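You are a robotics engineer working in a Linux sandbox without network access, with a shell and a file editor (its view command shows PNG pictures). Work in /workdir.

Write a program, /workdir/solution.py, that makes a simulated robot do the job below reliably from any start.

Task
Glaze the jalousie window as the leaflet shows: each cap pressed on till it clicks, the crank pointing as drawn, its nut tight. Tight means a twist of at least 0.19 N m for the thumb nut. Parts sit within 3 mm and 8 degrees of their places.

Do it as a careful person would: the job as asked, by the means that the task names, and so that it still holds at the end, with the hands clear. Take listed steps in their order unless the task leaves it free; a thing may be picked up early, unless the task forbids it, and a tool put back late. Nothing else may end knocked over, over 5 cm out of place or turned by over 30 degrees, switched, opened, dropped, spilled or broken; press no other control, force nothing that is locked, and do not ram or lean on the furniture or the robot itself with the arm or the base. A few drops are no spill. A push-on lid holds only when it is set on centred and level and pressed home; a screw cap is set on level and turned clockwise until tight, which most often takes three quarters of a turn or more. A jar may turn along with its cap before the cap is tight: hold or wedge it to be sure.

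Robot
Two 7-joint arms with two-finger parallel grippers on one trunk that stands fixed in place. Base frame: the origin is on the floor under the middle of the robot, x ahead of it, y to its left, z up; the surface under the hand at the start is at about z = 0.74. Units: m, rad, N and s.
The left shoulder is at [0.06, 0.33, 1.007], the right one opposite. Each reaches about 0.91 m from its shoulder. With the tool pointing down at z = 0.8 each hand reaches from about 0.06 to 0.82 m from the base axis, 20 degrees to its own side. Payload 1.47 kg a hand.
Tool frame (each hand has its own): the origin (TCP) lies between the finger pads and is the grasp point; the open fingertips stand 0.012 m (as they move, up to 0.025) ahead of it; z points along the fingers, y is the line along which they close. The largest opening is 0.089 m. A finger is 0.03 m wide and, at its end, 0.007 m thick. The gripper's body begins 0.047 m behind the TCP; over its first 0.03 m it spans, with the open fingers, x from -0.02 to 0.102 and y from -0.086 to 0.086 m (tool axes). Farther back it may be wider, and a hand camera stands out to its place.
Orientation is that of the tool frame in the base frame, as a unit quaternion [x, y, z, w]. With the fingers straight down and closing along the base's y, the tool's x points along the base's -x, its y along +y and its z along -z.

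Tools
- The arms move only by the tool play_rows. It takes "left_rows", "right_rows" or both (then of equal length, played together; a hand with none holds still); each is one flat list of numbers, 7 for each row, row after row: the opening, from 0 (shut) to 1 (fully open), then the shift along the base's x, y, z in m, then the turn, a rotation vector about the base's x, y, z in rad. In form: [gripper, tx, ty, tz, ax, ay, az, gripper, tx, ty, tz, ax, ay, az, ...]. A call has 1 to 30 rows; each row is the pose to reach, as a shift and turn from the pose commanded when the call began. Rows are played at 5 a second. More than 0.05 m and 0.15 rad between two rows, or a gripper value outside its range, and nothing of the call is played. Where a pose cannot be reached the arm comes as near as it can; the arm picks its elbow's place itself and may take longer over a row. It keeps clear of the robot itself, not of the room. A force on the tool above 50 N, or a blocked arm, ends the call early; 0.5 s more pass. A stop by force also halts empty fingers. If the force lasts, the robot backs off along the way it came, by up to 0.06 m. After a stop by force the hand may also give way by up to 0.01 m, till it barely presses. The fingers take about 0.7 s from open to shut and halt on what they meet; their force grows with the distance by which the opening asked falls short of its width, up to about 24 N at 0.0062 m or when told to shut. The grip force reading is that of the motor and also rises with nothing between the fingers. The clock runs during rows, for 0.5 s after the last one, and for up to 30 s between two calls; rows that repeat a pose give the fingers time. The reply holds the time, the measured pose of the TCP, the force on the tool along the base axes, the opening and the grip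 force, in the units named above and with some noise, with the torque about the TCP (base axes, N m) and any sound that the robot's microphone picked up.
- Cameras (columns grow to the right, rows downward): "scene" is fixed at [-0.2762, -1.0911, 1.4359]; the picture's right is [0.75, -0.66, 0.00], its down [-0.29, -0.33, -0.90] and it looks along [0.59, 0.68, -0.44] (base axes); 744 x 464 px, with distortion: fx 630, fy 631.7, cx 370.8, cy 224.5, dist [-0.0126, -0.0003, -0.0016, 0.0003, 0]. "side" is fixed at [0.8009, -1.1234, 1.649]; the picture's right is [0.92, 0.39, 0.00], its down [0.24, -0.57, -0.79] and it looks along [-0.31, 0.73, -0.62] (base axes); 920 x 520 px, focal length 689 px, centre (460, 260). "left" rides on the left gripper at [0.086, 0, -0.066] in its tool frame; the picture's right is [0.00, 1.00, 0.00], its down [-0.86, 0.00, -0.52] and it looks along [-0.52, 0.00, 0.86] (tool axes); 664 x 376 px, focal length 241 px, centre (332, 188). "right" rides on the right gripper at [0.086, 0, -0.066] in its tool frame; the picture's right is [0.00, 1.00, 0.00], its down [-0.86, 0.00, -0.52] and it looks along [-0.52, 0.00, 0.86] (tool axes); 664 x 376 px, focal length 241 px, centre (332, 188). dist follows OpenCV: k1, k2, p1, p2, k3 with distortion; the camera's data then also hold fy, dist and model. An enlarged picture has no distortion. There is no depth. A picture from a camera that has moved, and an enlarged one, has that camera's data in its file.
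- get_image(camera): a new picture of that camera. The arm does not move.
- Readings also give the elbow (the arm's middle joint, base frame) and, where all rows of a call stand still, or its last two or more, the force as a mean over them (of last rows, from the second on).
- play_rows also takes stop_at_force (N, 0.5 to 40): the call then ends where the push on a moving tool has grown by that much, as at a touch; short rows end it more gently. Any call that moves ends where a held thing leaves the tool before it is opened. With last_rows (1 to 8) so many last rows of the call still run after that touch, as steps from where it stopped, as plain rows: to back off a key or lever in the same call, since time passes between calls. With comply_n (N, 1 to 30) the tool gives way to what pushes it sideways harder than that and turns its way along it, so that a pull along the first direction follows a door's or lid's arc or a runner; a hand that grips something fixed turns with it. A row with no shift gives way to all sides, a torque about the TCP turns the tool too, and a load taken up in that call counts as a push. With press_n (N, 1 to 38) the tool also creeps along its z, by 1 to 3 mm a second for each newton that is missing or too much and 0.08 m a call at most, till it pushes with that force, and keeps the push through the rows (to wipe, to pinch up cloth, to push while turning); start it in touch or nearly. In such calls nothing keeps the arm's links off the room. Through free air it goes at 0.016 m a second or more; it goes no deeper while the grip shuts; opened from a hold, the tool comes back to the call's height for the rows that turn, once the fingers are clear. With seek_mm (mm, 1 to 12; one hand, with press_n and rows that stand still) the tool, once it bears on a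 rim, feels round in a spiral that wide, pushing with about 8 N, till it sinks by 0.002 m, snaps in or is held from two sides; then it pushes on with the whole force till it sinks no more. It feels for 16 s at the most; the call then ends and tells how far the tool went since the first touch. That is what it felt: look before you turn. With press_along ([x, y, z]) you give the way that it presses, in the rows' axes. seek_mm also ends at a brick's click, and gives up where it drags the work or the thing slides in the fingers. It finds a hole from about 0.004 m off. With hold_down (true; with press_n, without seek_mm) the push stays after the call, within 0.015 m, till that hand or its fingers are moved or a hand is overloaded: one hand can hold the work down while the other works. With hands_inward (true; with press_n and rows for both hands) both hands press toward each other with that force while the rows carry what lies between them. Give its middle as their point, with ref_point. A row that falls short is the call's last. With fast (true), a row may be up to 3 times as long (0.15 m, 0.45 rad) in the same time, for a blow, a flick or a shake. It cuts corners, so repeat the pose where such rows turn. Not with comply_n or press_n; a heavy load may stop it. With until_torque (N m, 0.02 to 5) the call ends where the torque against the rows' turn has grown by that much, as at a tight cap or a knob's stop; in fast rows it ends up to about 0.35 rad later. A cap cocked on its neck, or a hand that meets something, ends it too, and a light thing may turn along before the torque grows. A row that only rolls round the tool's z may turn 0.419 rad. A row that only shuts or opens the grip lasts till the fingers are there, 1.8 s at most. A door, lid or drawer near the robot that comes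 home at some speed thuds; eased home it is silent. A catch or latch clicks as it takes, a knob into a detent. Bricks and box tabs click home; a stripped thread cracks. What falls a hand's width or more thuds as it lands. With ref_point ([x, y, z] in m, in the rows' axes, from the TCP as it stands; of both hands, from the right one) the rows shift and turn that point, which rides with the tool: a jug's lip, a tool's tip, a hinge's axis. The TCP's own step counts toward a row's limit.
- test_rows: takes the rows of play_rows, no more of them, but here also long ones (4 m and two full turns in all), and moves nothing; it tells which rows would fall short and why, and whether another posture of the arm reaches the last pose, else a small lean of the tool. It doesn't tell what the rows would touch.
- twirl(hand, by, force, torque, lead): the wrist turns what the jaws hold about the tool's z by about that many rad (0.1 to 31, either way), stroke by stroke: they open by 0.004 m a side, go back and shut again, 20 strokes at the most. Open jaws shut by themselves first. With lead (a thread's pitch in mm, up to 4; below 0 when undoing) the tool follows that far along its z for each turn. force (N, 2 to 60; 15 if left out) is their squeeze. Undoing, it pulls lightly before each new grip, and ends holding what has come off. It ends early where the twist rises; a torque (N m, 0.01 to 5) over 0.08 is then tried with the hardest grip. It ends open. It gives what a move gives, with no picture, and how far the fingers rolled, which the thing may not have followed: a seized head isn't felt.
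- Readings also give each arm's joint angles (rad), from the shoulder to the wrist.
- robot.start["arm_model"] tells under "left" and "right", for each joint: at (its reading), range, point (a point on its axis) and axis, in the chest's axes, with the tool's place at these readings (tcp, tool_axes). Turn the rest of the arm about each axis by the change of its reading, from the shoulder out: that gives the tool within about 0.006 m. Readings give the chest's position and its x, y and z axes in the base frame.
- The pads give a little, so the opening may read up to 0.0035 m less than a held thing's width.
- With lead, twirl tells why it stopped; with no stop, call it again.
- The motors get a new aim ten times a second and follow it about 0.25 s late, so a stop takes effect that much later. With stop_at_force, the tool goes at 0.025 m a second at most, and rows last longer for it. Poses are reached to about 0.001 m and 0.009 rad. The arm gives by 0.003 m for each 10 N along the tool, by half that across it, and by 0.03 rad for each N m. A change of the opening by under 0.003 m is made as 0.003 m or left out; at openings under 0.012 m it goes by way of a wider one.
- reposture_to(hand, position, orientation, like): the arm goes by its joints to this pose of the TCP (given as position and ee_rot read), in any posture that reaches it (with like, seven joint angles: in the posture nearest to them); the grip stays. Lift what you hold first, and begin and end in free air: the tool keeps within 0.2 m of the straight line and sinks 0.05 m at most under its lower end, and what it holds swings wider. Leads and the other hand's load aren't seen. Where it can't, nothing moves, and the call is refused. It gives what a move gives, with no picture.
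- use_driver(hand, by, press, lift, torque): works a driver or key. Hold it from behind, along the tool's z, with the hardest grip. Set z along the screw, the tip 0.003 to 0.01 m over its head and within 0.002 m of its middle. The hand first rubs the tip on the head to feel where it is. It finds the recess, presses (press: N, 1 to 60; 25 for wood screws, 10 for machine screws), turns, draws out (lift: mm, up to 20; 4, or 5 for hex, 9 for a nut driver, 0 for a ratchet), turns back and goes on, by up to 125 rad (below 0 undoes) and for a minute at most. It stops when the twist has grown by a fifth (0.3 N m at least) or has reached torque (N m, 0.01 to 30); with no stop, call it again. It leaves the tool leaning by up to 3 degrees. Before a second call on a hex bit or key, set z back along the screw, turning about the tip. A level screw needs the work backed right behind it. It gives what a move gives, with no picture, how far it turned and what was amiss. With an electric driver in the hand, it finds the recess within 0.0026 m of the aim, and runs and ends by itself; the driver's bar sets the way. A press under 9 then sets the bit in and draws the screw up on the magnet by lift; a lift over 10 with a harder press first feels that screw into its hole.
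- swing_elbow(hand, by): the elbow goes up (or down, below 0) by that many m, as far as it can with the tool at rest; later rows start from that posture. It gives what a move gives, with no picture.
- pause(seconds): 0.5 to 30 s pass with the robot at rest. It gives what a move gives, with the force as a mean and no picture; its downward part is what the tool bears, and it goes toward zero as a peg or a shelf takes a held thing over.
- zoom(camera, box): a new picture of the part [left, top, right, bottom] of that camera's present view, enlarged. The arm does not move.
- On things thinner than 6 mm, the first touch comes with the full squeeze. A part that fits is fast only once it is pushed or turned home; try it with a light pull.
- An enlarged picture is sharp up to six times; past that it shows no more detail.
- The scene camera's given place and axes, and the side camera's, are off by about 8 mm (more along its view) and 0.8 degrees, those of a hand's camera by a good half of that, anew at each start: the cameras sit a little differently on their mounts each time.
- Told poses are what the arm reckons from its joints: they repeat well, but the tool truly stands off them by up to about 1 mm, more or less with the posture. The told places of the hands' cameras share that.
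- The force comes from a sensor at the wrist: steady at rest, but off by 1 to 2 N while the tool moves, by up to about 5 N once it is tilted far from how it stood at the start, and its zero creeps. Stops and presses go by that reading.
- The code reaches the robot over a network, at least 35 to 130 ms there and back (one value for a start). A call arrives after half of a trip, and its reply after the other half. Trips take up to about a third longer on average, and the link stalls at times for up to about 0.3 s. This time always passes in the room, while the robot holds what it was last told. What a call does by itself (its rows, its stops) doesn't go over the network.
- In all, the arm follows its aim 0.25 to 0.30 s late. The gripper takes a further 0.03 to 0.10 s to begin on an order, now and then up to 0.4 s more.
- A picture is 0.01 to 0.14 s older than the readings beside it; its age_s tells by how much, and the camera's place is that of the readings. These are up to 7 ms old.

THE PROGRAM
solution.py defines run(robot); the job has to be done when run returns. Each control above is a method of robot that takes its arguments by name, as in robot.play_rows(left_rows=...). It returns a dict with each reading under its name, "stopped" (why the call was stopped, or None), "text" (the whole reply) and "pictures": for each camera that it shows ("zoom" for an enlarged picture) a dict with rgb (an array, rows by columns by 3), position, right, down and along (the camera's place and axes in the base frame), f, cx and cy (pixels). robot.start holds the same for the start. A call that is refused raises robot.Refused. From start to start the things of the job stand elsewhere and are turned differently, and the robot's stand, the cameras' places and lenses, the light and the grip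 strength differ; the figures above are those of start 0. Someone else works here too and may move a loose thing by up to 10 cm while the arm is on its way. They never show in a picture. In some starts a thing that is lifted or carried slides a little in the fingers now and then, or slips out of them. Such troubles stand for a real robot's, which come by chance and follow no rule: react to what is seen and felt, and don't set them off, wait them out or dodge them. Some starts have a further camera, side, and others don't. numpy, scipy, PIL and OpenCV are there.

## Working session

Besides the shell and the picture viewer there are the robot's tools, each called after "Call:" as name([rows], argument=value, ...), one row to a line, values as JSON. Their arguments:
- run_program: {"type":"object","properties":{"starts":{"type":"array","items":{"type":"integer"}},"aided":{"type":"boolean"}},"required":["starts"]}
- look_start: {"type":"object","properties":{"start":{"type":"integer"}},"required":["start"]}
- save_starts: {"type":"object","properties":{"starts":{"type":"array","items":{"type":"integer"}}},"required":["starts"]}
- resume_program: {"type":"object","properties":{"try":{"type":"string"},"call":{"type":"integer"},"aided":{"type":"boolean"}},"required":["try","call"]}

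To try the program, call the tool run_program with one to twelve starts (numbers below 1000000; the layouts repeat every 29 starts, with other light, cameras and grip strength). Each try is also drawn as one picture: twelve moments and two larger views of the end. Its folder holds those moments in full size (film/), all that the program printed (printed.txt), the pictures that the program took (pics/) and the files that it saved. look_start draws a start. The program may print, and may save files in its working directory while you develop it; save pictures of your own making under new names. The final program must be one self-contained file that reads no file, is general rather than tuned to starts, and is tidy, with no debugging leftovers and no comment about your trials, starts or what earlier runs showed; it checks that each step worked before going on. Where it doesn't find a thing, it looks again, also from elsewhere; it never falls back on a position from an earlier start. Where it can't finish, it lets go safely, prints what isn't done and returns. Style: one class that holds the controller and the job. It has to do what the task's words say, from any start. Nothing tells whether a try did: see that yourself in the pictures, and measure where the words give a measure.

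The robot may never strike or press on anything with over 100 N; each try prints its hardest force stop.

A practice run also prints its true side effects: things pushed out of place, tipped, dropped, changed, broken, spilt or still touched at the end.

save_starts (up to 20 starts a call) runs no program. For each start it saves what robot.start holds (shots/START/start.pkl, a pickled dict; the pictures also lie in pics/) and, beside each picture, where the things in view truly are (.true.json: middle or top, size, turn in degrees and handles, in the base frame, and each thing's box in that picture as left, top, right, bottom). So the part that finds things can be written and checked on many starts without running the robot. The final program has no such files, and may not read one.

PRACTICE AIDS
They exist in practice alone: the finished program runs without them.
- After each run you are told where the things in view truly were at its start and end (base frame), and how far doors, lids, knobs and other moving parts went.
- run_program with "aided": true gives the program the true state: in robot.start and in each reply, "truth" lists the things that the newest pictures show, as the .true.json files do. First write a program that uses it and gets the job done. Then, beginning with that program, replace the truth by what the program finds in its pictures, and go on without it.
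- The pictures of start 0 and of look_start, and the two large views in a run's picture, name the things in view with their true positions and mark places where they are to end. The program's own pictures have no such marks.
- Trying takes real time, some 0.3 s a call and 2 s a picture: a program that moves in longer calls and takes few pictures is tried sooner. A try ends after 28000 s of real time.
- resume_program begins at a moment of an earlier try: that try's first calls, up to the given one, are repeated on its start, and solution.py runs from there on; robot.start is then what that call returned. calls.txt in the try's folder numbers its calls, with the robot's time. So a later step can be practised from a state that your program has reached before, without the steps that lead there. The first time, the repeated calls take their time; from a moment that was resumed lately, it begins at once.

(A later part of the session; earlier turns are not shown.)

```bash
cd /workdir; cat src/c_fit.py src/d_find.py
```

```text
# ---------------------------------------------------------------- pictures and edge fits

def make_view(picture, mount_error, opening=None):
    """A picture with its camera; mount_error is the calibrated correction of the camera's place."""
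    told = pose(picture["position"],
                Rotation.from_matrix(np.c_[picture["right"], picture["down"], picture["along"]]).as_matrix())
    rgb = np.asarray(picture["rgb"])
    tool = told @ inverse(CAMERA_MOUNT)
    return Record(rgb=rgb, smooth=cv2.GaussianBlur(np.sqrt(255.0 * rgb.astype(np.float32)), (0, 0), 0.8),
                  told=told, camera=told @ twist(mount_error), tool=tool, f=picture["f"],
                  centre=np.array([picture["cx"], picture["cy"]]) - 0.5, opening=opening,
                  screens=[] if opening is None else moved(tool, finger_solids(opening, 0.003)))


def project(view, points, camera=None):
    local = apply(inverse(view.camera if camera is None else camera), points)
    return local[..., :2] / np.maximum(local[..., 2:], 1e-3) * view.f + view.centre


def on_level(view, pixels, z):
    """Where the rays through these pixels meet the level z."""
    slopes = (np.asarray(pixels, float) - view.centre) / view.f
    rays = np.concatenate([slopes, np.ones_like(slopes[..., :1])], -1) @ view.camera[:3, :3].T
    return view.camera[:3, 3] + rays * (z - view.camera[2, 3]) / np.minimum(rays[..., 2:], -1e-3)


def in_picture(view, pixels, margin=4):
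    return ((pixels > margin) & (pixels < np.array(view.rgb.shape[1::-1]) - 1 - margin)).all(-1)


def visible(view, shape, place, screens=()):
    """The indices of the edge samples that show in the picture."""
    eye = apply(inverse(place), view.camera[:3, 3])
    sight = unit(eye - shape.points)
    left, right = (sight * shape.left).sum(1), (sight * shape.right).sum(1)
    seen = (left * right < 0) | (shape.crease & (np.minimum(left, right) > 0))
    index = np.flatnonzero(seen & in_picture(view, project(view, apply(place, shape.points))))
    index = index[~blocked(shape.points[index], eye, shape.solids)]
    return index[~blocked(apply(place, shape.points[index]), view.camera[:3, 3], [*view.screens, *screens])]


def edge_probe(view, shape, place, reach, screens=()):
    """Scans across each visible edge, reach metres to both sides, and keeps the contrast along the scan."""
    index = visible(view, shape, place, screens)
    if len(index) < 3:
        return None
    points = apply(place, shape.points[index])
    pixels = project(view, points)
    along = unit(project(view, points + 1e-4 * shape.tangents[index] @ place[:3, :3].T) - pixels)
    across = np.c_[-along[:, 1], along[:, 0]]
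    scale = view.f / apply(inverse(view.camera), points)[:, 2]
    half = int(2 * np.clip(reach * np.median(scale), 2.5, 60)) + 2
    steps = np.arange(-half, half + 1) / 2
    colours = 0
    for side in (-2, -1, 0, 1, 2):
        at = (pixels[:, None] + across[:, None] * steps[:, None] + side * along[:, None]).astype(np.float32)
        colours = colours + cv2.remap(view.smooth, at[..., 0], at[..., 1], cv2.INTER_LINEAR,
                                      borderMode=cv2.BORDER_REPLICATE) / 5
    contrast = np.linalg.norm(colours[:, 2:] - colours[:, :-2], axis=2)
    before, here, after = contrast[:, :-2], contrast[:, 1:-1], contrast[:, 2:]
    floor = max(1.5, 2.5 * np.percentile(contrast, 25))
    strength = np.where((here >= before) & (here > after), np.clip(here - floor, 0, None), 0)
    offsets = steps[2:-2] + 0.25 * np.clip((after - before) / np.maximum(2 * here - before - after, 1e-6), -1, 1)
    best = np.argsort(-strength, axis=1)[:, :6]
    strength = np.take_along_axis(strength, best, 1)
    return Record(view=view, index=index, points=shape.points[index], pixels=pixels, across=across, scale=scale,
                  offsets=np.take_along_axis(offsets, best, 1), strength=strength / (strength + 4))


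def edge_shift(probe, place, camera=None):
    """How many pixels each sample lies across its edge from where it was probed."""
    return ((project(probe.view, apply(place, probe.points), camera) - probe.pixels) * probe.across).sum(1)


def solve(shifts_at, probes, values, sigmas, reach, tries=None):
    """Robust Gauss-Newton fit of values, which sigmas tie to zero, to the probed edges; starts at the best of tries."""
    offsets, strength, scale = (np.concatenate([getattr(p, name) for p in probes]) for name in ("offsets", "strength", "scale"))
    values, sigmas = np.array(values, float), np.maximum(sigmas, 1e-6)
    base = np.concatenate(shifts_at(values))
    slopes = np.array([np.concatenate(shifts_at(values + 1e-5 * e)) - base for e in np.eye(len(values))]).T / 1e-5

    def match(step, tolerance):
        spread = np.maximum(tolerance * scale, 0.6)
        miss = (base + slopes @ step)[:, None] - offsets
        merit = strength / (1 + (miss / spread[:, None]) ** 2) ** 2
        return miss[np.arange(len(miss)), merit.argmax(1)], spread, merit.max(1)

    step = np.zeros(len(values))
    if tries is not None:
        reach /= 2
        step = max(tries, key=lambda t: match(t, reach / 3)[2].sum())
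    for tolerance in np.repeat([reach / 3, reach / 5], 4):
        miss, spread, merit = match(step, tolerance)
        weight = 0.2 * merit / spread ** 2
        normal = slopes.T @ (slopes * weight[:, None]) + np.diag(sigmas ** -2)
        step = step - np.linalg.solve(normal, slopes.T @ (weight * miss) + (values + step) / sigmas ** 2)
    return values + step, merit.mean()


def grid(sigmas, count):
    """Tries that span the given ranges in count steps each."""
    return np.array(list(product(*[np.linspace(-s, s, count) if s else [0.0] for s in sigmas])))


def fit(views, shape, place, sigmas, reaches, screens=(), tries=None, pivot=None):
    """Shifts and turns place about pivot till the shape's edges lie on those in the pictures.

    Returns the place, its merit (0 to 1) and the number of edge samples in sight.
    """
    pivot = place if pivot is None else pivot
    rest, values = inverse(pivot) @ place, np.zeros(6)
    for reach in reaches:
        probes = [p for p in (edge_probe(v, shape, pivot @ twist(values) @ rest, reach, screens) for v in views) if p]
        if not probes:
            return Record(place=place, merit=0.0, seen=0)
        values, merit = solve(lambda x: [edge_shift(p, pivot @ twist(x) @ rest) for p in probes],
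                              probes, values, sigmas, reach, tries)
        tries = None
    return Record(place=pivot @ twist(values) @ rest, merit=merit, seen=sum(len(p.points) for p in probes))


def calibrate(finger_views, frame_views=(), frame=np.eye(4), mount_error=None):
    """The error of a camera's mount and the frame's place, from pictures of its own fingers and of the frame."""
    views, values = [*finger_views, *frame_views], np.zeros(12 + 6 * len(frame_views))
    sigmas = [0.005, 0.005, 0.008, 0.01, 0.01, 0.01, 0.005, 0.005, 0.0008, 0, 0, 0.02,
              *[0.0005, 0.0005, 0.0005, 0.001, 0.001, 0.001] * len(frame_views)]
    reaches, tries = (0.008, 0.003, 0.002, 0.001), grid([0.007, 0.007, 0.016] + [0] * 9, 13)
    if mount_error is not None:
        values[:6], reaches, tries = mount_error, (0.003, 0.002, 0.0012, 0.001), None

    def arranged(x):
        """For each picture, the place of what it shows and that of the camera."""
        return ([(v.tool, v.told @ twist(x[:6])) for v in finger_views]
                + [(frame @ twist(x[6:12]), v.told @ twist(x[:6]) @ twist(slack))
                   for v, slack in zip(frame_views, x[12:].reshape(-1, 6))])

    for view in finger_views:
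        view.screens = moved(view.tool, link_solids(view.opening))
    shapes = [(finger_model(v.opening), 1) for v in finger_views] + [(FRAME, 2.5)] * len(frame_views)
    for reach in reaches:
        probes = []
        for view, (shape, factor), (place, view.camera) in zip(views, shapes, arranged(values)):
            probes.append(edge_probe(view, shape, place, factor * reach))
        values, merit = solve(lambda x: [edge_shift(p, *a) for p, a in zip(probes, arranged(x)) if p],
                              [p for p in probes if p], values, sigmas, reach, tries)
        tries = None
    return Record(mount_error=values[:6], frame=frame @ twist(values[6:12]), merit=merit)


# ---------------------------------------------------------------- finding things

CELL = 0.002
CHART = np.mgrid[0.1:1.15:CELL, -0.9:0.9:CELL].transpose(1, 2, 0)


def chart(view, image, z):
    """The image as seen from straight above, for things at the level z; zero outside the picture."""
    pixels = project(view, np.dstack([CHART, np.full(CHART.shape[:2], z)])).astype(np.float32)
    return cv2.remap(image.astype(np.float32), pixels[..., 0], pixels[..., 1], cv2.INTER_LINEAR)


def outline(view, solids, grow=0):
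    """The pixels that the solids cover."""
    mask = np.zeros(view.rgb.shape[:2], np.uint8)
    for s in solids:
        corners = np.clip(project(view, corners_of([s])), -2e4, 2e4)
        cv2.fillConvexPoly(mask, cv2.convexHull(np.round(corners).astype(np.int32)), 1)
    return cv2.dilate(mask, np.ones((2 * grow + 1, 2 * grow + 1), np.uint8)) > 0


def yellowness(view):
    """1 on the table, in light or shade; 0 on grey, black and white things; about 2 on brass."""
    blue = cv2.GaussianBlur(np.log((view.rgb[..., 2] + 3.0) / (view.rgb[..., 0] + 3.0)), (0, 0), 0.7)
    bare = (blue < -0.5) & (view.rgb[..., 0] > 90)
    return blue / (np.median(blue[bare]) if bare.any() else -1.0)


def greyness(view):
    return np.clip((0.85 - yellowness(view)) / 0.4, 0, 1)


def contrast_template(inside, around):
    return inside / inside.sum() - around / around.sum()


def search(plan, template, radius, yaws, z, allowed=True):
    """The flat pose and the score of the template's best match on a chart."""
    x, y = np.mgrid[-int(radius / CELL):int(radius / CELL) + 1, -int(radius / CELL):int(radius / CELL) + 1] * CELL
    best = Record(merit=-np.inf)
    for yaw in yaws:
        kernel = template(x * np.cos(yaw) + y * np.sin(yaw), y * np.cos(yaw) - x * np.sin(yaw))
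        scores = cv2.filter2D(plan, -1, kernel.astype(np.float32), borderType=cv2.BORDER_CONSTANT) * allowed
        if scores.max() > best.merit:
            best = Record(place=flat(*CHART[np.unravel_index(scores.argmax(), scores.shape)], z, yaw), merit=scores.max())
    return best


def zone(origin, xs, ys):
    """The chart's cells within these ranges of origin's axes."""
    x, y = ((CHART - origin[:2, 3]) @ origin[:2, :2]).transpose(2, 0, 1)
    return (x > xs[0]) & (x < xs[1]) & (y > ys[0]) & (y < ys[1])


def find_frame(views, table):
    """The frame's place, roughly: a grey ring on the table."""
    def ring(x, y):
        off = np.maximum(abs(x) - 0.124, abs(y) - 0.211)
        return contrast_template(abs(off) < 0.008, abs(abs(off) - 0.022) < 0.008)

    plan = sum(chart(v, greyness(v) * (v.rgb.max(2) > 50), table + 0.0443) for v in views) / len(views)
    return search(plan, ring, 0.3, np.arange(-20, 21, 2) * DEG, table)


def find_leaflet(view, frame):
    """The middle of the leaflet's foot: the near edge of a white board behind the frame."""
    def foot(x, y):
        board = (x > 0) & (x < 0.016)
        return (contrast_template(board & (abs(y) < 0.21), (x < 0) & (x > -0.016) & (abs(y) < 0.21))
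                + contrast_template(board & (abs(abs(y) - 0.19) < 0.02), board & (abs(abs(y) - 0.23) < 0.02))) / 2

    white = greyness(view) * (view.rgb.max(2) > 90) * ~outline(view, moved(frame, FRAME_BULK), 2)
    return search(chart(view, white, frame[2, 3]), foot, 0.26, yaw_of(frame) + np.arange(-20, 21, 1.5) * DEG, frame[2, 3],
                  zone(frame, (0.15, 0.45), (-0.25, 0.25)))


def find_holder(view, frame, offsets):
    """The holder's place, from the slats that stand at these offsets in it."""
    def tops(x, y):
        off = np.min([abs(y - offset) for offset in offsets], 0)
        edges = (off < 0.0045) & (abs(x) < 0.11)
        return contrast_template(edges, (abs(x) < 0.14) & (off < 0.012) & ~edges)

    bulk = moved(frame, FRAME_BULK)
    slope = np.linalg.norm(np.concatenate([cv2.Sobel(view.smooth, -1, *axis) for axis in ((1, 0), (0, 1))], 2), axis=2) / 8
    slope = slope / (slope + 8) * ~outline(view, [*bulk, *view.screens], 2)
    rough = search(chart(view, slope, frame[2, 3] + SLAT_REST + SLAT_HEIGHT), tops, 0.17, np.arange(-70, 70, 2.5) * DEG,
                   frame[2, 3], zone(frame, (-0.2, 0.3), (0.2, 0.65)) & table_top(view, frame[2, 3])).place
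    row = model([s for y in offsets for s in moved(shift(0, y, SLAT_REST), SHAPES["slat"].solids)], 0.0015, most=20)
    fits = [fit([view], row, rough @ shift(x, y), [0.01, 0.005, 0.0005, 0, 0, 0.03], (0.008, 0.004, 0.002),
                [*bulk, *moved(rough @ shift(x, y), [HOLDER])], grid([0.006, 0.004, 0, 0, 0, 0.025], 5))
            for x, y in product((-0.012, 0, 0.012), (-0.04, 0, 0.04))]
    for found in fits:
        found.colours = [slat_colour(view, found.place @ shift(0, y, SLAT_REST)) for y in offsets]
    return max(fits, key=lambda found: found.merit - found.colours.count(None))


def slat_colour(view, place):
    """Green or frosted, by the slat's top face; None if the table shows there."""
    pixels = project(view, apply(place, [(x, 0, SLAT_HEIGHT) for x in np.linspace(-0.09, 0.09, 19)]))
    u, v = np.round(pixels[in_picture(view, pixels)]).astype(int).T
    if len(u) < 5:
        return None
    red, green, _ = np.median(view.rgb[v, u], 0)
    return "green" if green > 1.1 * red else "frosted" if np.median(greyness(view)[v, u]) > 0.5 else None


def table_top(view, table):
    """The chart's cells that lie on the table as far as this picture shows it."""
    bare = chart(view, (greyness(view) == 0) & (view.rgb[..., 0] > 110), table) > 0.5
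    count, labels, stats, _ = cv2.connectedComponentsWithStats(cv2.erode(bare.astype(np.uint8), np.ones((9, 9))))
    top = np.zeros(bare.shape, np.uint8)
    wide = np.isin(labels, 1 + np.flatnonzero(stats[1:, cv2.CC_STAT_AREA] > 2500))
    if wide.any():
        cv2.fillConvexPoly(top, cv2.convexHull(cv2.findNonZero(wide.astype(np.uint8))), 1)
    return top > 0


def spot_parts(view, table, hidden):
    """Rough places of small parts on the table, outside the hidden pixels: a list of (kind, flat poses to try)."""
    def disc(plan, radius):
        n = int(radius / CELL)
        kernel = (np.hypot(*np.mgrid[-n:n + 1, -n:n + 1]) <= radius / CELL).astype(np.float32)
        return cv2.filter2D(plan, -1, kernel / kernel.sum())

    clear = chart(view, ~hidden, table + 0.013) * table_top(view, table)
    grey = chart(view, greyness(view), table + 0.013) * clear
    light = chart(view, np.log(view.rgb[..., 0] + 10.0), table + 0.013)
    spots = []
    count, labels = cv2.connectedComponents((disc(grey, 0.0045) > 0.6).astype(np.uint8))
    for label in range(1, count):
        cells = CHART[labels == label]
        middle = cells.mean(0)
        axis = np.linalg.eigh((cells - middle).T @ (cells - middle))[1][:, 1]
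        if 0.05 < np.ptp(cells @ axis) < 0.14:
            spots.append(("crank", [flat(*middle + way * (((cells - middle) @ way).min() + 0.011), table,
                                         np.arctan2(way[1], way[0])) for way in (axis, -axis)]))
    ring = (abs(np.hypot(*np.mgrid[-4:5, -4:5]) - 3.6) < 0.6).astype(np.uint8)
    holes = (cv2.erode(light, ring) - disc(light, 0.002)) * (disc(clear, 0.005) > 0.95) * (disc(grey, 0.012) < 0.3)
    brass = disc(chart(view, yellowness(view) > 1.4, table + 0.013) * clear, 0.009)
    for kind, scores, most in (("nut", holes / 0.15, 2), ("nut", brass / 0.35, 2), ("cap", disc(grey, 0.0125) / 0.45, 14)):
        for _ in range(most):
            cell = np.unravel_index(scores.argmax(), scores.shape)
            if scores[cell] < 1:
                break
            spots.append((kind, [flat(*CHART[cell], table, 0)]))
            scores = scores * (np.linalg.norm(CHART - CHART[cell], axis=2) > 0.02)
    return spots


def fit_lying(view, kind, place, screens, reach=0.008):
    """Fits a part that lies on the table, from a rough place."""
    spin = 0.15 if kind == "crank" else 0.3
    return fit([view], SHAPES[kind], place, [0.01, 0.01, 0.0004, 0, 0, spin], (reach, 0.003, 0.002, 0.0012), screens,
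               grid([0.8 * reach, 0.8 * reach, 0, 0, 0, 0.6 * spin], 7), pose(apply(place, 0.007 * UP)))


def share_in_sight(view, kind, found):
    return found.seen / max(1, len(visible(Record(**{**vars(view), "screens": []}), SHAPES[kind], found.place)))


def recognise(view, kind, spots, screens):
    """The part that lies at one of these flat poses, any way up; None if the picture shows no such part there."""
    best = Record(evidence=-np.inf)
    for (index, rest), spot in product(enumerate(LIES[kind]), spots):
        for yaw in rest.yaws:
            found = fit_lying(view, kind, spot @ flat(0, 0, 0, yaw) @ rest.place, screens)
            found.lie, found.evidence = index, found.seen * (found.merit - 0.1) * (0.9 if index else 1)
            best = max(best, found, key=lambda f: f.evidence)
    pixels = outline(view, moved(best.place, SHAPES[kind].solids)) & ~outline(view, [*screens, *view.screens])
    if best.merit < (0.27 if kind == "cap" else 0.21) or share_in_sight(view, kind, best) < 0.6 or not pixels.any():
        return None
    if (greyness(view)[pixels].mean() < 0.3) == (kind == "nut"):
        return Record(kind=kind, place=best.place, lie=best.lie)
```

```bash
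cd /workdir; cat src/d_plan.py src/e_ctrl.py
```

```text
# ---------------------------------------------------------------- room for the hand, and grasps

MARGINS = (0.0012, 0.0025, 0.005, 0.012)


@lru_cache(maxsize=None)
def hand_points(millimetres):
    """Points all over the hand at this opening, in the tool frame."""
    points = []
    for s in [*finger_solids(millimetres / 1000), *HAND_BODY]:
        front = max(s.top[:, 2].max(), s.bottom[:, 2].max())
        spacing = 0.004 if front > 0 else 0.006 if front > -0.04 else 0.011 if front > -0.17 else 0.02
        corners = np.array([s.bottom, s.top])[:, (0, 1, 3, 2)].reshape(2, 2, 2, 3)
        steps = [np.linspace(0, 1, 2 + int(np.linalg.norm(np.diff(corners, axis=a), axis=3).max() / spacing)) for a in range(3)]
        solid = np.einsum("ai,bj,ck,ijkd->abcd", *[np.c_[1 - t, t] for t in steps], corners)
        skin = np.ones(solid.shape[:3], bool)
        skin[1:-1, 1:-1, 1:-1] = False
        points.append(solid[skin])
    return np.vstack(points)


def relief_cells(points):
    return np.clip(np.round((points[:, :2] + (0.1, 1.0)) * 1000), 0, (1399, 1999)).astype(np.int32)


def make_relief(solids, table):
    """Height maps (millimetres) of the solids on the table, grown by each of the margins."""
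    maps = np.full((len(MARGINS), 1400, 2000), int(1000 * table), np.int16)
    for corners in sorted((corners_of([s]) for s in solids), key=lambda c: c[:, 2].max()):
        hull = cv2.convexHull(relief_cells(corners)[:, ::-1].copy())
        for heights, margin in zip(maps, MARGINS):
            top = int(1000 * (corners[:, 2].max() + margin))
            cv2.fillConvexPoly(heights, hull, top)
            cv2.polylines(heights, [hull], True, top, int(2000 * margin))
    return maps


def room(relief, points):
    """How many of the margins the points keep from all that is under them: 0 where they would touch."""
    rows, columns = relief_cells(points).T
    return int((relief[:, rows, columns] <= 1000 * points[:, 2]).all(1).sum())


def hand_room(relief, tool, opening):
    points = hand_points(round(1000 * opening))
    return room(relief, apply(tool, points[::29])) and room(relief, apply(tool, points))


def grasp(spot, heading, pitch, slide, floor, width, cost=0.0, skew=0.0, across=None):
    """Fingers round the spot that far along a part, their lowest corner at floor; skew turns the part as they shut."""
    axes = upright(0, pitch)
    tips = np.array([slide + 0.013 * pitch, 0, floor + 0.015 * abs(np.sin(pitch))])
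    local = pose(tips - tip_of(width) * axes[:, 2], axes)
    return Record(tool=flat(spot, 0, 0, heading + skew) @ local, held=inverse(flat(spot, 0, 0, heading) @ local),
                  pitch=pitch, slide=slide, floor=floor, skew=skew, width=width, across=across or width, cost=cost)


def leans(best):
    """Pitches, slides and floors for the fingers, each with its cost; the high floor is for parts between slats."""
    slides = (0, -0.004, 0.004, -0.008, 0.008)
    return ([(pitch, slide, 0.0035, 3 * abs(pitch - best) + (slide / 0.006) ** 2 + 2 * (pitch > 45 * DEG))
             for pitch, slide in product(np.arange(-20, 51, 10) * DEG, slides)]
            + [(pitch, slide, 0.0095, 5 + (slide / 0.006) ** 2) for pitch, slide in product((-3 * DEG, 0), slides)])


def upright_grasps(kind):
    for pitch, slide, floor, cost in leans(0 if kind == "nut" else 20 * DEG):
        if kind == "cap":
            for face, skew in product(range(4), np.array([0, -12, 12, -22, 22, -38, 38]) * DEG):
                width, other = (0.02, 0.023) if face % 2 == 0 else (0.023, 0.02)
                yield grasp(0, face * 90 * DEG, pitch, slide, floor, width, cost + 0.6 * (face % 2) + 10 * abs(skew),
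                            skew, width * np.cos(skew) + other * abs(np.sin(skew)))
        elif kind == "nut":
            yield from (grasp(0, h * 15 * DEG, pitch, slide, floor, 0.025, cost) for h in range(24))
        elif floor < 0.005:
            yield from (grasp(0.062, h * 30 * DEG, pitch, slide, 0.015, 0.015, cost + 4) for h in range(12))
            for x, heading, skew in product((0, 0.012, 0.024, 0.036), (0, np.pi), np.array([0, -10, 10]) * DEG):
                width = 0.024 - 0.13 * max(0, x - 0.012)
                if slide == 0:
                    yield grasp(x, heading, pitch, 0, 0.0025, width, cost + 60 * x + 5 * abs(skew), skew, width + 0.04 * abs(skew))


def fallen_grasps(kind, rest):
    """Grasps on a fallen part. The best are set down at another pitch, which turns it a quarter toward upright."""
    corners = apply(rest, corners_of(SHAPES[kind].solids))
    spot, size = (corners[:, 0].min() + corners[:, 0].max()) / 2, np.ptp(corners, axis=0)
    for heading, (pitch, last) in product((-90 * DEG, 90 * DEG), np.array([(-25, 55), (-12, 57), (55, -25), (42, -27)]) * DEG):
        sense = np.sign(last - pitch)
        if sense * np.sin(heading) * rest[1, 2] > -0.5:
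            g = grasp(spot, heading, pitch, 0.008 * sense, 0.0035, size[0], 1 + 5 * (80 * DEG - abs(last - pitch)))
            g.held = grasp(spot, heading, last, -0.008 * sense, 0.0035, size[0]).held
            yield g
    for (pitch, slide, floor, cost), face, skew in product(leans(20 * DEG), range(4), np.array([0, -15, 15, -35, 35]) * DEG):
        width, other = size[1::-1] if face % 2 == 0 else size[:2]
        if kind != "crank":
            yield grasp(spot, face * 90 * DEG, pitch, slide, floor, width, cost + 3 + 5 * abs(skew),
                        skew, width * np.cos(skew) + other * abs(np.sin(skew)))
        elif face % 2 == 0 and not skew and not slide:
            yield grasp(0.02, face * 90 * DEG, pitch, 0, floor, 0.012 if size[2] < 0.028 else 0.023, cost + 3)


@lru_cache(maxsize=None)
def grasps(kind, index):
    """All ways to take a small part that has this lie, best first."""
    rest = LIES[kind][index].place
    found = sorted(fallen_grasps(kind, rest) if index else upright_grasps(kind), key=lambda g: g.cost)
    for g in found:
        g.tool = inverse(rest) @ g.tool
    return found


@lru_cache(maxsize=None)
def fingertip_holds(kind, index):
    """The ways to set the shut fingertips just over a part's top, best first."""
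    rest, spot = LIES[kind][index].place, 0.01 * (kind == "crank") * (1 if index else 2.4)
    top = apply(rest, corners_of(SHAPES[kind].solids[:1]))[:, 2].max()
    holds = []
    for pitch, roll, off in product(np.array([0, -20, 20, 40]) * DEG, np.array([0, -18, 18]) * DEG, grid([0.005, 0.005, 0], 3)):
        axes = turn(x=roll) @ upright(0, pitch)
        tips = np.array(rectangle((-0.0135, 0.0135), (-0.006, 0.006), tip_of(0))) @ axes.T
        lowest = tips[tips[:, 2] < tips[:, 2].min() + 1e-4].mean(0)
        local = pose(off * (1 if pitch else 2.4, 1, 1) + (top + 0.003) * UP - lowest, axes)
        holds += [Record(tool=inverse(rest) @ flat(spot, 0, 0, heading * DEG) @ local,
                         cost=abs(pitch) + 3 * abs(roll) + 100 * np.linalg.norm(off)) for heading in range(0, 360, 15)]
    return sorted(holds, key=lambda g: g.cost)


# ---------------------------------------------------------------- the controller and the job

class Trouble(Exception):
    """A step went wrong in a way that the step itself cannot mend."""


class Slip(Trouble):
    """A part has left the fingers."""


class Glazier:
    def __init__(self, robot):
        self.robot = robot
        self.reading = robot.start
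        self.grip = {hand: 1.0 for hand in SIDE}
        self.mount_error = {hand: np.zeros(6) for hand in SIDE}
        chest = np.array(robot.start["chest position"])
        self.shoulder = {hand: chest + robot.start["arm_model"][hand]["point"][1] for hand in SIDE}
        self.table = TABLE
        self.frame = self.leaflet = self.holder = None
        self.loose = []         # the small parts that lie on the table
        self.racked = []        # the slats that stand in the holder
        self.fitted = []        # all that is on the window
        self.obstacles = []     # solids round things that were felt but not seen
        self.shunned = []       # tool poses at which a grasp has failed
        self.last_seen = []     # points near which parts that are being looked for were last known to be
        self.clicks = 0         # how many clicks the microphone has picked up
        self.load = {}          # for each hand that holds a part: that part, with its place in the tool frame

    # ------------------------------------------------------------ readings and moves

    def tool(self, hand):
        return pose(self.reading[hand + "_position"], Rotation.from_quat(self.reading[hand + "_ee_rot"]).as_matrix())

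    def opening(self, hand):
        return self.reading[hand + "_grip_width"]

    def holds(self, hand):
        return self.opening(hand) > max(0.002, self.load[hand].width - 0.008)

    def carries_slat(self, hand):
        return hand in self.load and self.load[hand].kind == "slat"

    def wrist_roll(self, hand, tool):
        """Roughly what the last joint reads at this pose."""
        away = tool[:3, 3] - 0.2 * tool[:3, 2] - self.shoulder[hand]
        return wrap(SIDE[hand] * (lean_and_spin(tool[:3, :3])[1] - np.arctan2(away[1], away[0])) - np.pi)

    def wrist(self, hand, tool):
        """The shortest way from the shoulder to the wrist at this pose."""
        along = tool[:3, 2]
        away = tool[:3, 3] - 0.247 * along - self.shoulder[hand]
        return away - 0.076 * unit(away - (away @ along) * along)

    def stretch(self, hand, tool):
        return np.linalg.norm(self.wrist(hand, tool))

    def wrist_bend(self, hand, tool):
        """How far the tool points below the line of the forearm, with the elbow up."""
        wrist = self.wrist(hand, tool)
        span, level = np.linalg.norm(wrist), unit(wrist[:2])
        corner = np.arccos(np.clip((span ** 2 + FOREARM ** 2 - UPPER_ARM ** 2) / (2 * span * FOREARM), -1, 1))
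        return np.arctan2(-tool[2, 2], tool[:2, 2] @ level) - np.arctan2(-wrist[2], wrist[:2] @ level) - corner - FOREARM_KINK

    def reaches(self, hand, tool):
        """Whether the hand gets to this pose, coming down from the height at which it travels, with its wrist bent."""
        above = raised(tool, max(0, self.table + TRAVEL_HEIGHT - tool[2, 3]))
        return (max(self.stretch(hand, tool), self.stretch(hand, above)) < ARM_STRETCH
                and abs(self.wrist_roll(hand, tool)) < 2.6 and self.wrist_bend(hand, raised(tool, 0.02)) > 0.22)

    def within_reach(self, hand, tool):
        """This pose, drawn toward the shoulder as far as the arm needs."""
        while self.stretch(hand, tool) > ARM_STRETCH - 0.02:
            tool = shift(*0.01 * unit(self.shoulder[hand] - tool[:3, 3])[:2]) @ tool
        return tool

    def rows_to(self, hand, goals, step=0.045, swing=0.14):
        """The poses, one a row, that lead through goals without winding the wrist past its stop."""
        here, poses = self.tool(hand), []
        joint = self.reading[hand + "_joint angles"][6]
        roll = joint + wrap(self.wrist_roll(hand, here) - joint)
        for goal in goals:
            (lean0, spin0), (lean1, spin1) = lean_and_spin(here[:3, :3]), lean_and_spin(goal[:3, :3])
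            spin = wrap(spin1 - spin0)
            goal_roll = roll + wrap(self.wrist_roll(hand, goal) - roll)
            if abs(spin) > 0.3 or abs(goal_roll) > 2.9:
                goal_roll = self.wrist_roll(hand, goal)
                spin += 2 * np.pi * np.round((SIDE[hand] * (goal_roll - roll) - spin) / (2 * np.pi))
            way = goal[:3, 3] - here[:3, 3]
            count = 1 + int(max(np.linalg.norm(way) / step, (abs(spin) + np.linalg.norm(lean1 - lean0)) / swing))
            for part in np.arange(1, count + 1) / count:
                poses.append(pose(here[:3, 3] + part * way, turn(*lean0 + part * (lean1 - lean0))
                                  @ turn(z=spin0 + part * spin) @ FINGERS_DOWN))
            here, roll = goal, goal_roll
        return poses

    def rows(self, hand, poses):
        """The argument of play_rows for these poses, from where the tool stands."""
        here, turned, rows = self.tool(hand), np.zeros(3), []
        for p in poses:
            short = rotation_between(here, p)
            turned = min((short, short - 2 * np.pi * unit(short)), key=lambda t: np.linalg.norm(t - turned))
            rows.append([self.grip[hand], *(p[:3, 3] - here[:3, 3]), *turned])
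        return {hand + "_rows": np.ravel(rows).tolist()}

    def play(self, hand, poses, **options):
        """Plays poses as rows; returns why the call stopped, or None."""
        return self.heed(hand, self.robot.play_rows(**self.rows(hand, poses), **options))

    def heed(self, hand, reading):
        """Takes in the reply to a move."""
        self.reading = reading
        self.clicks += any(line.startswith("heard") and "snap" in line for line in self.reading["text"].splitlines())
        if hand in self.load and ("left the tool" in (self.reading["stopped"] or "") or not self.holds(hand)):
            self.last_seen.append(self.tool(hand)[:3, 3])
            raise Slip(f"the {self.load.pop(hand).kind} slipped from the fingers")
        return self.reading["stopped"]

    def move(self, hand, *goals, step=0.045, brisk=False):
        """Moves through goals in free air."""
        poses = self.rows_to(hand, goals, *((0.055, 0.25) if brisk else (step,)))
        while poses:
            count = 1
            while count < min(30, len(poses)) and np.linalg.norm(rotation_between(self.tool(hand), poses[count])) < 2.9:
                count += 1
            if self.play(hand, poses[:count], fast=brisk) or distance(self.tool(hand), poses[count - 1]) > 0.012:
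                raise Trouble(f"the {hand} hand did not get through: {self.reading['stopped'] or 'out of reach'}")
            poses = poses[count:]

    def settle(self, hand, goal):
        """Moves to a nearby goal and takes up what the arm leaves of the way."""
        for _ in range(3):
            self.move(hand, goal, step=0.025)
            if distance(self.tool(hand), goal) < 0.0007 and np.linalg.norm(rotation_between(self.tool(hand), goal)) < 0.006:
                break

    def feel(self, hand, goal, force, step=0.004, **options):
        """Moves straight toward goal till the push has grown by force; returns whether it has."""
        poses = self.rows_to(hand, [goal], max(step, distance(self.tool(hand), goal) / 29))
        return bool(self.play(hand, poses, stop_at_force=force, **options))

    def set_grip(self, hand, opening):
        self.grip[hand] = float(np.clip(opening / WIDEST, 0, 1))
        self.play(hand, [self.tool(hand)])

    def travel_level(self, hand):
        return self.table + TRAVEL_HEIGHT + 0.08 * self.carries_slat(hand)

    def route(self, hand, goal):
        """The corners of a way up, across over everything on the table, and down to goal."""
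        here, relief = self.tool(hand), self.relief()
        for level in self.travel_level(hand) + np.arange(5) * 0.04:
            up, over = (raised(p, max(0, level - p[2, 3])) for p in (here, goal))
            across = self.rows_to(hand, [up, over])[len(self.rows_to(hand, [up])):-1]
            if all(hand_room(relief, p, self.grip[hand] * WIDEST) == len(MARGINS) for p in across):
                break
        return ([up, up] if up[2, 3] > here[2, 3] + 0.01 else []) + ([over, over, goal] if over[2, 3] > goal[2, 3] else [goal])

    def unwind(self, hand):
        """Brings the arm back to its plain posture, at a pose where the upper arm stands about upright."""
        for x in (0.61, 0.57, 0.65):
            gate = pose((x, SIDE[hand] * 0.42, self.table + 0.35), upright(0, 20 * DEG))
            self.move(hand, *self.route(hand, gate), brisk=not self.carries_slat(hand))
            with suppress(self.robot.Refused):
                self.heed(hand, self.robot.reposture_to(hand=hand, position=gate[:3, 3].tolist(), like=PLAIN_POSTURE,
                                                        orientation=Rotation.from_matrix(gate[:3, :3]).as_quat().tolist()))
                return

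    def travel(self, hand, goal):
        """Goes to goal over everything on the table, first unwinding the arm if a joint would meet its stop."""
        trial = self.robot.test_rows(**self.rows(hand, self.rows_to(hand, self.route(hand, goal), 0.1, 0.4)[:30]))
        if "every row is in reach" not in trial["text"] or abs(np.take(self.reading[hand + "_joint angles"], (0, 2))).max() > 2.4:
            self.unwind(hand)
        self.move(hand, *self.route(hand, goal), brisk=not self.carries_slat(hand))

    def make_way(self, hand):
        """Takes the hand back to its own side."""
        rest = pose((0.36, SIDE[hand] * 0.52, self.table + 0.33), upright(0, 20 * DEG))
        if distance(self.tool(hand), rest) > 0.05:
            self.travel(hand, rest)

    # ------------------------------------------------------------ cameras

    def look(self, hand, points=None):
        """A picture of the hand's camera, enlarged round points if they are given."""
        size = np.array([664, 376])
        box = [0, 0, *size]
        if points is not None:
            camera = self.tool(hand) @ CAMERA_MOUNT @ twist(self.mount_error[hand])
            pixels = project(Record(camera=camera, f=241.4, centre=size / 2), points)
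            half = size / 2 * np.clip((np.ptp(pixels, axis=0) / size).max(), 1 / 6, 1)
            middle = np.clip((pixels.max(0) + pixels.min(0)) / 2, half, size - half)
            box = [*(middle - half), *(middle + half)]
        if box[2] - box[0] > 640:
            picture = self.robot.get_image(camera=hand)["pictures"][hand]
        else:
            picture = self.robot.zoom(camera=hand, box=[round(float(b), 1) for b in box])["pictures"]["zoom"]
        return make_view(picture, self.mount_error[hand], self.opening(hand))

    def look_at(self, hand, kind, place, around=0.012):
        corners = apply(place, SHAPES[kind].points)
        return self.look(hand, np.vstack([corners + offset for offset in grid([around, around, 0], 2)]))

    def overhead(self, hand, point, height):
        """The pose at which the camera looks straight down on this point of the table, or the nearest in reach."""
        axes = upright(0, CAMERA_SLANT)
        return self.within_reach(hand, pose((*point[:2], self.table + height) - axes @ CAMERA_MOUNT[:3, 3], axes))

    def look_down(self, hand, point, height):
        """A picture from above this point of the table, with the fingers wide open."""
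        self.travel(hand, self.overhead(hand, point, height))
        if self.grip[hand] < 1:
            self.set_grip(hand, WIDEST)
        return self.look(hand)

    # ------------------------------------------------------------ what stands where

    def solids(self, without=None):
        """All that is known to stand on the table."""
        solids = self.obstacles + ([] if self.frame is None else moved(self.frame, FRAME_BULK))
        solids += [] if self.leaflet is None else moved(self.leaflet, LEAFLET)
        solids += [] if self.holder is None else moved(self.holder, [HOLDER])
        for part in self.loose + self.racked + self.fitted:
            solids += [] if part is without else moved(part.place, SHAPES[part.kind].solids)
        return solids

    def relief(self, without=None):
        return make_relief(self.solids(without), self.table)

    def calibrate_camera(self, hand):
        """Finds the camera's mount from pictures of the fingers, wide open and nearly shut."""
        views = []
        for opening, sides in ((0.035, [(-1, 1)]), (WIDEST, [(-1,), (1,)])):
            self.set_grip(hand, opening)
            self.reading = self.robot.pause(seconds=0.5)
            for side in sides:
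                corners = [(x, s * (opening / 2 + y), tip_of(opening) + z)
                           for s, x, y, z in product(side, (-0.02, 0.02), (-0.004, 0.024), (0.004, -0.055))]
                views.append(self.look(hand, apply(self.tool(hand), corners)))
        result = calibrate(views)
        if result.merit < 0.25:
            raise Trouble(f"the {hand} camera does not show its fingers well")
        self.mount_error[hand] = result.mount_error
        return views

    def find_window(self):
        """Calibrates both cameras and finds the frame and the leaflet."""
        fingers, wide = {}, {}
        for hand, y in (("left", 0.45), ("right", -0.05)):
            self.look_down(hand, (0.55, y), 0.47)
            fingers[hand], wide[hand] = self.calibrate_camera(hand), self.look(hand)
        frame = find_frame(list(wide.values()), self.table).place
        for hand, x, y in (("left", 0.02, 0.24), ("right", 0.06, -0.1)):
            view = self.look_down(hand, apply(frame, (x, y, 0)), 0.42)
            found = fit([view], FRAME, frame, [0.01, 0.01, 0.005, 0, 0, 0.03], (0.014, 0.006, 0.003),
                        tries=grid([0.008, 0.008, 0.006, 0, 0, 0.025], 5))
            if found.merit < 0.18:
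                raise Trouble("the window frame is not in sight")
            frame = flat(*found.place[:2, 3], self.table, yaw_of(found.place))
            result = calibrate(fingers[hand], [wide[hand], view], frame, self.mount_error[hand])
            self.mount_error[hand], frame = result.mount_error, result.frame
            if hand == "left":
                self.make_way(hand)
        self.frame, self.table = frame, frame[2, 3]
        leaflet = find_leaflet(view, frame)
        self.leaflet = leaflet.place if leaflet.merit > 0.5 else frame @ shift(0.2)

    def find_slats(self):
        """Finds the holder and the slats that still stand in it."""
        offsets = [y for y in HOLDER_SLOTS if y not in [part.offset for part in self.fitted if part.kind == "slat"]]
        guess = self.frame @ shift(0.04, 0.38) if self.holder is None else self.holder
        for height in (0.46, 0.40, 0.43, 0.37):
            view = self.look_down("left", apply(guess, (0.02, 0, 0)), height)
            holder = find_holder(view, self.frame, offsets)
            centred, guess = distance(holder.place, guess) < 0.05, holder.place
            if centred and holder.merit > 0.3 and sorted(map(str, holder.colours)) == sorted(SLAT_COLOURS[-len(offsets):]):
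                self.holder = holder.place
                self.racked = [Record(kind="slat", place=holder.place @ shift(0, offset, SLAT_REST), offset=offset, colour=colour)
                               for offset, colour in zip(offsets, holder.colours)]
                return
        raise Trouble("the slats are not in sight")

    def sight_frame(self, views, near):
        """The frame's place as these pictures show it, true above all round the pose near."""
        others = [s for part in self.racked + self.fitted for s in moved(part.place, SHAPES[part.kind].solids)]
        for hand, part in self.load.items():
            others += moved(self.tool(hand) @ part.held, SHAPES[part.kind].solids)
        frame = fit(views, FRAME, self.frame, [0.003, 0.003, 0.002, 0.004, 0.004, 0.004], (0.006, 0.003, 0.0015), others,
                    grid([0.003, 0.003, 0.002, 0, 0, 0], 5), near)
        return frame.place if frame.merit > 0.15 and frame.seen > 80 else self.frame

    def scan(self, hand, point, height=0.4):
        """Looks down on this point and adds the small parts that show there and are not known yet."""
        self.make_way(OTHER[hand])
        view = self.look_down(hand, point, height)
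        correction = self.frame @ inverse(self.sight_frame([view], self.frame))
        view.camera = correction @ view.camera
        for kind, spots in spot_parts(view, self.table, outline(view, [*self.solids(), *view.screens], 1)):
            screens = self.solids()
            u, v = np.round(project(view, apply(spots[0], (0, 0, 0.013)))).astype(int)
            if self.count(kind) < WANTED[kind] and not outline(view, screens, 1)[v, u]:
                close = self.look_at(hand, kind, spots[0], 0.02)
                close.camera = correction @ close.camera
                self.loose += filter(None, [recognise(close, kind, spots, screens)])

    def count(self, kind):
        return sum(part.kind == kind for part in [*self.loose, *self.racked, *self.fitted, *self.load.values()])

    def survey(self):
        """Looks over the table, from one place after another, till all the small parts are found."""
        points = list(apply(self.frame, [(x, y, 0) for x, y in VIEWPOINTS]))
        for point in points[:2] + self.last_seen[::-1] + points[2:]:
            if all(self.count(kind) == number for kind, number in WANTED.items()):
                break
            if not any(np.linalg.norm(part.place[:2, 3] - point[:2]) < 0.003 for part in self.loose):
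                self.scan("left" if point[1] > self.frame[1, 3] + 0.1 else "right", point)
        self.last_seen = []
```

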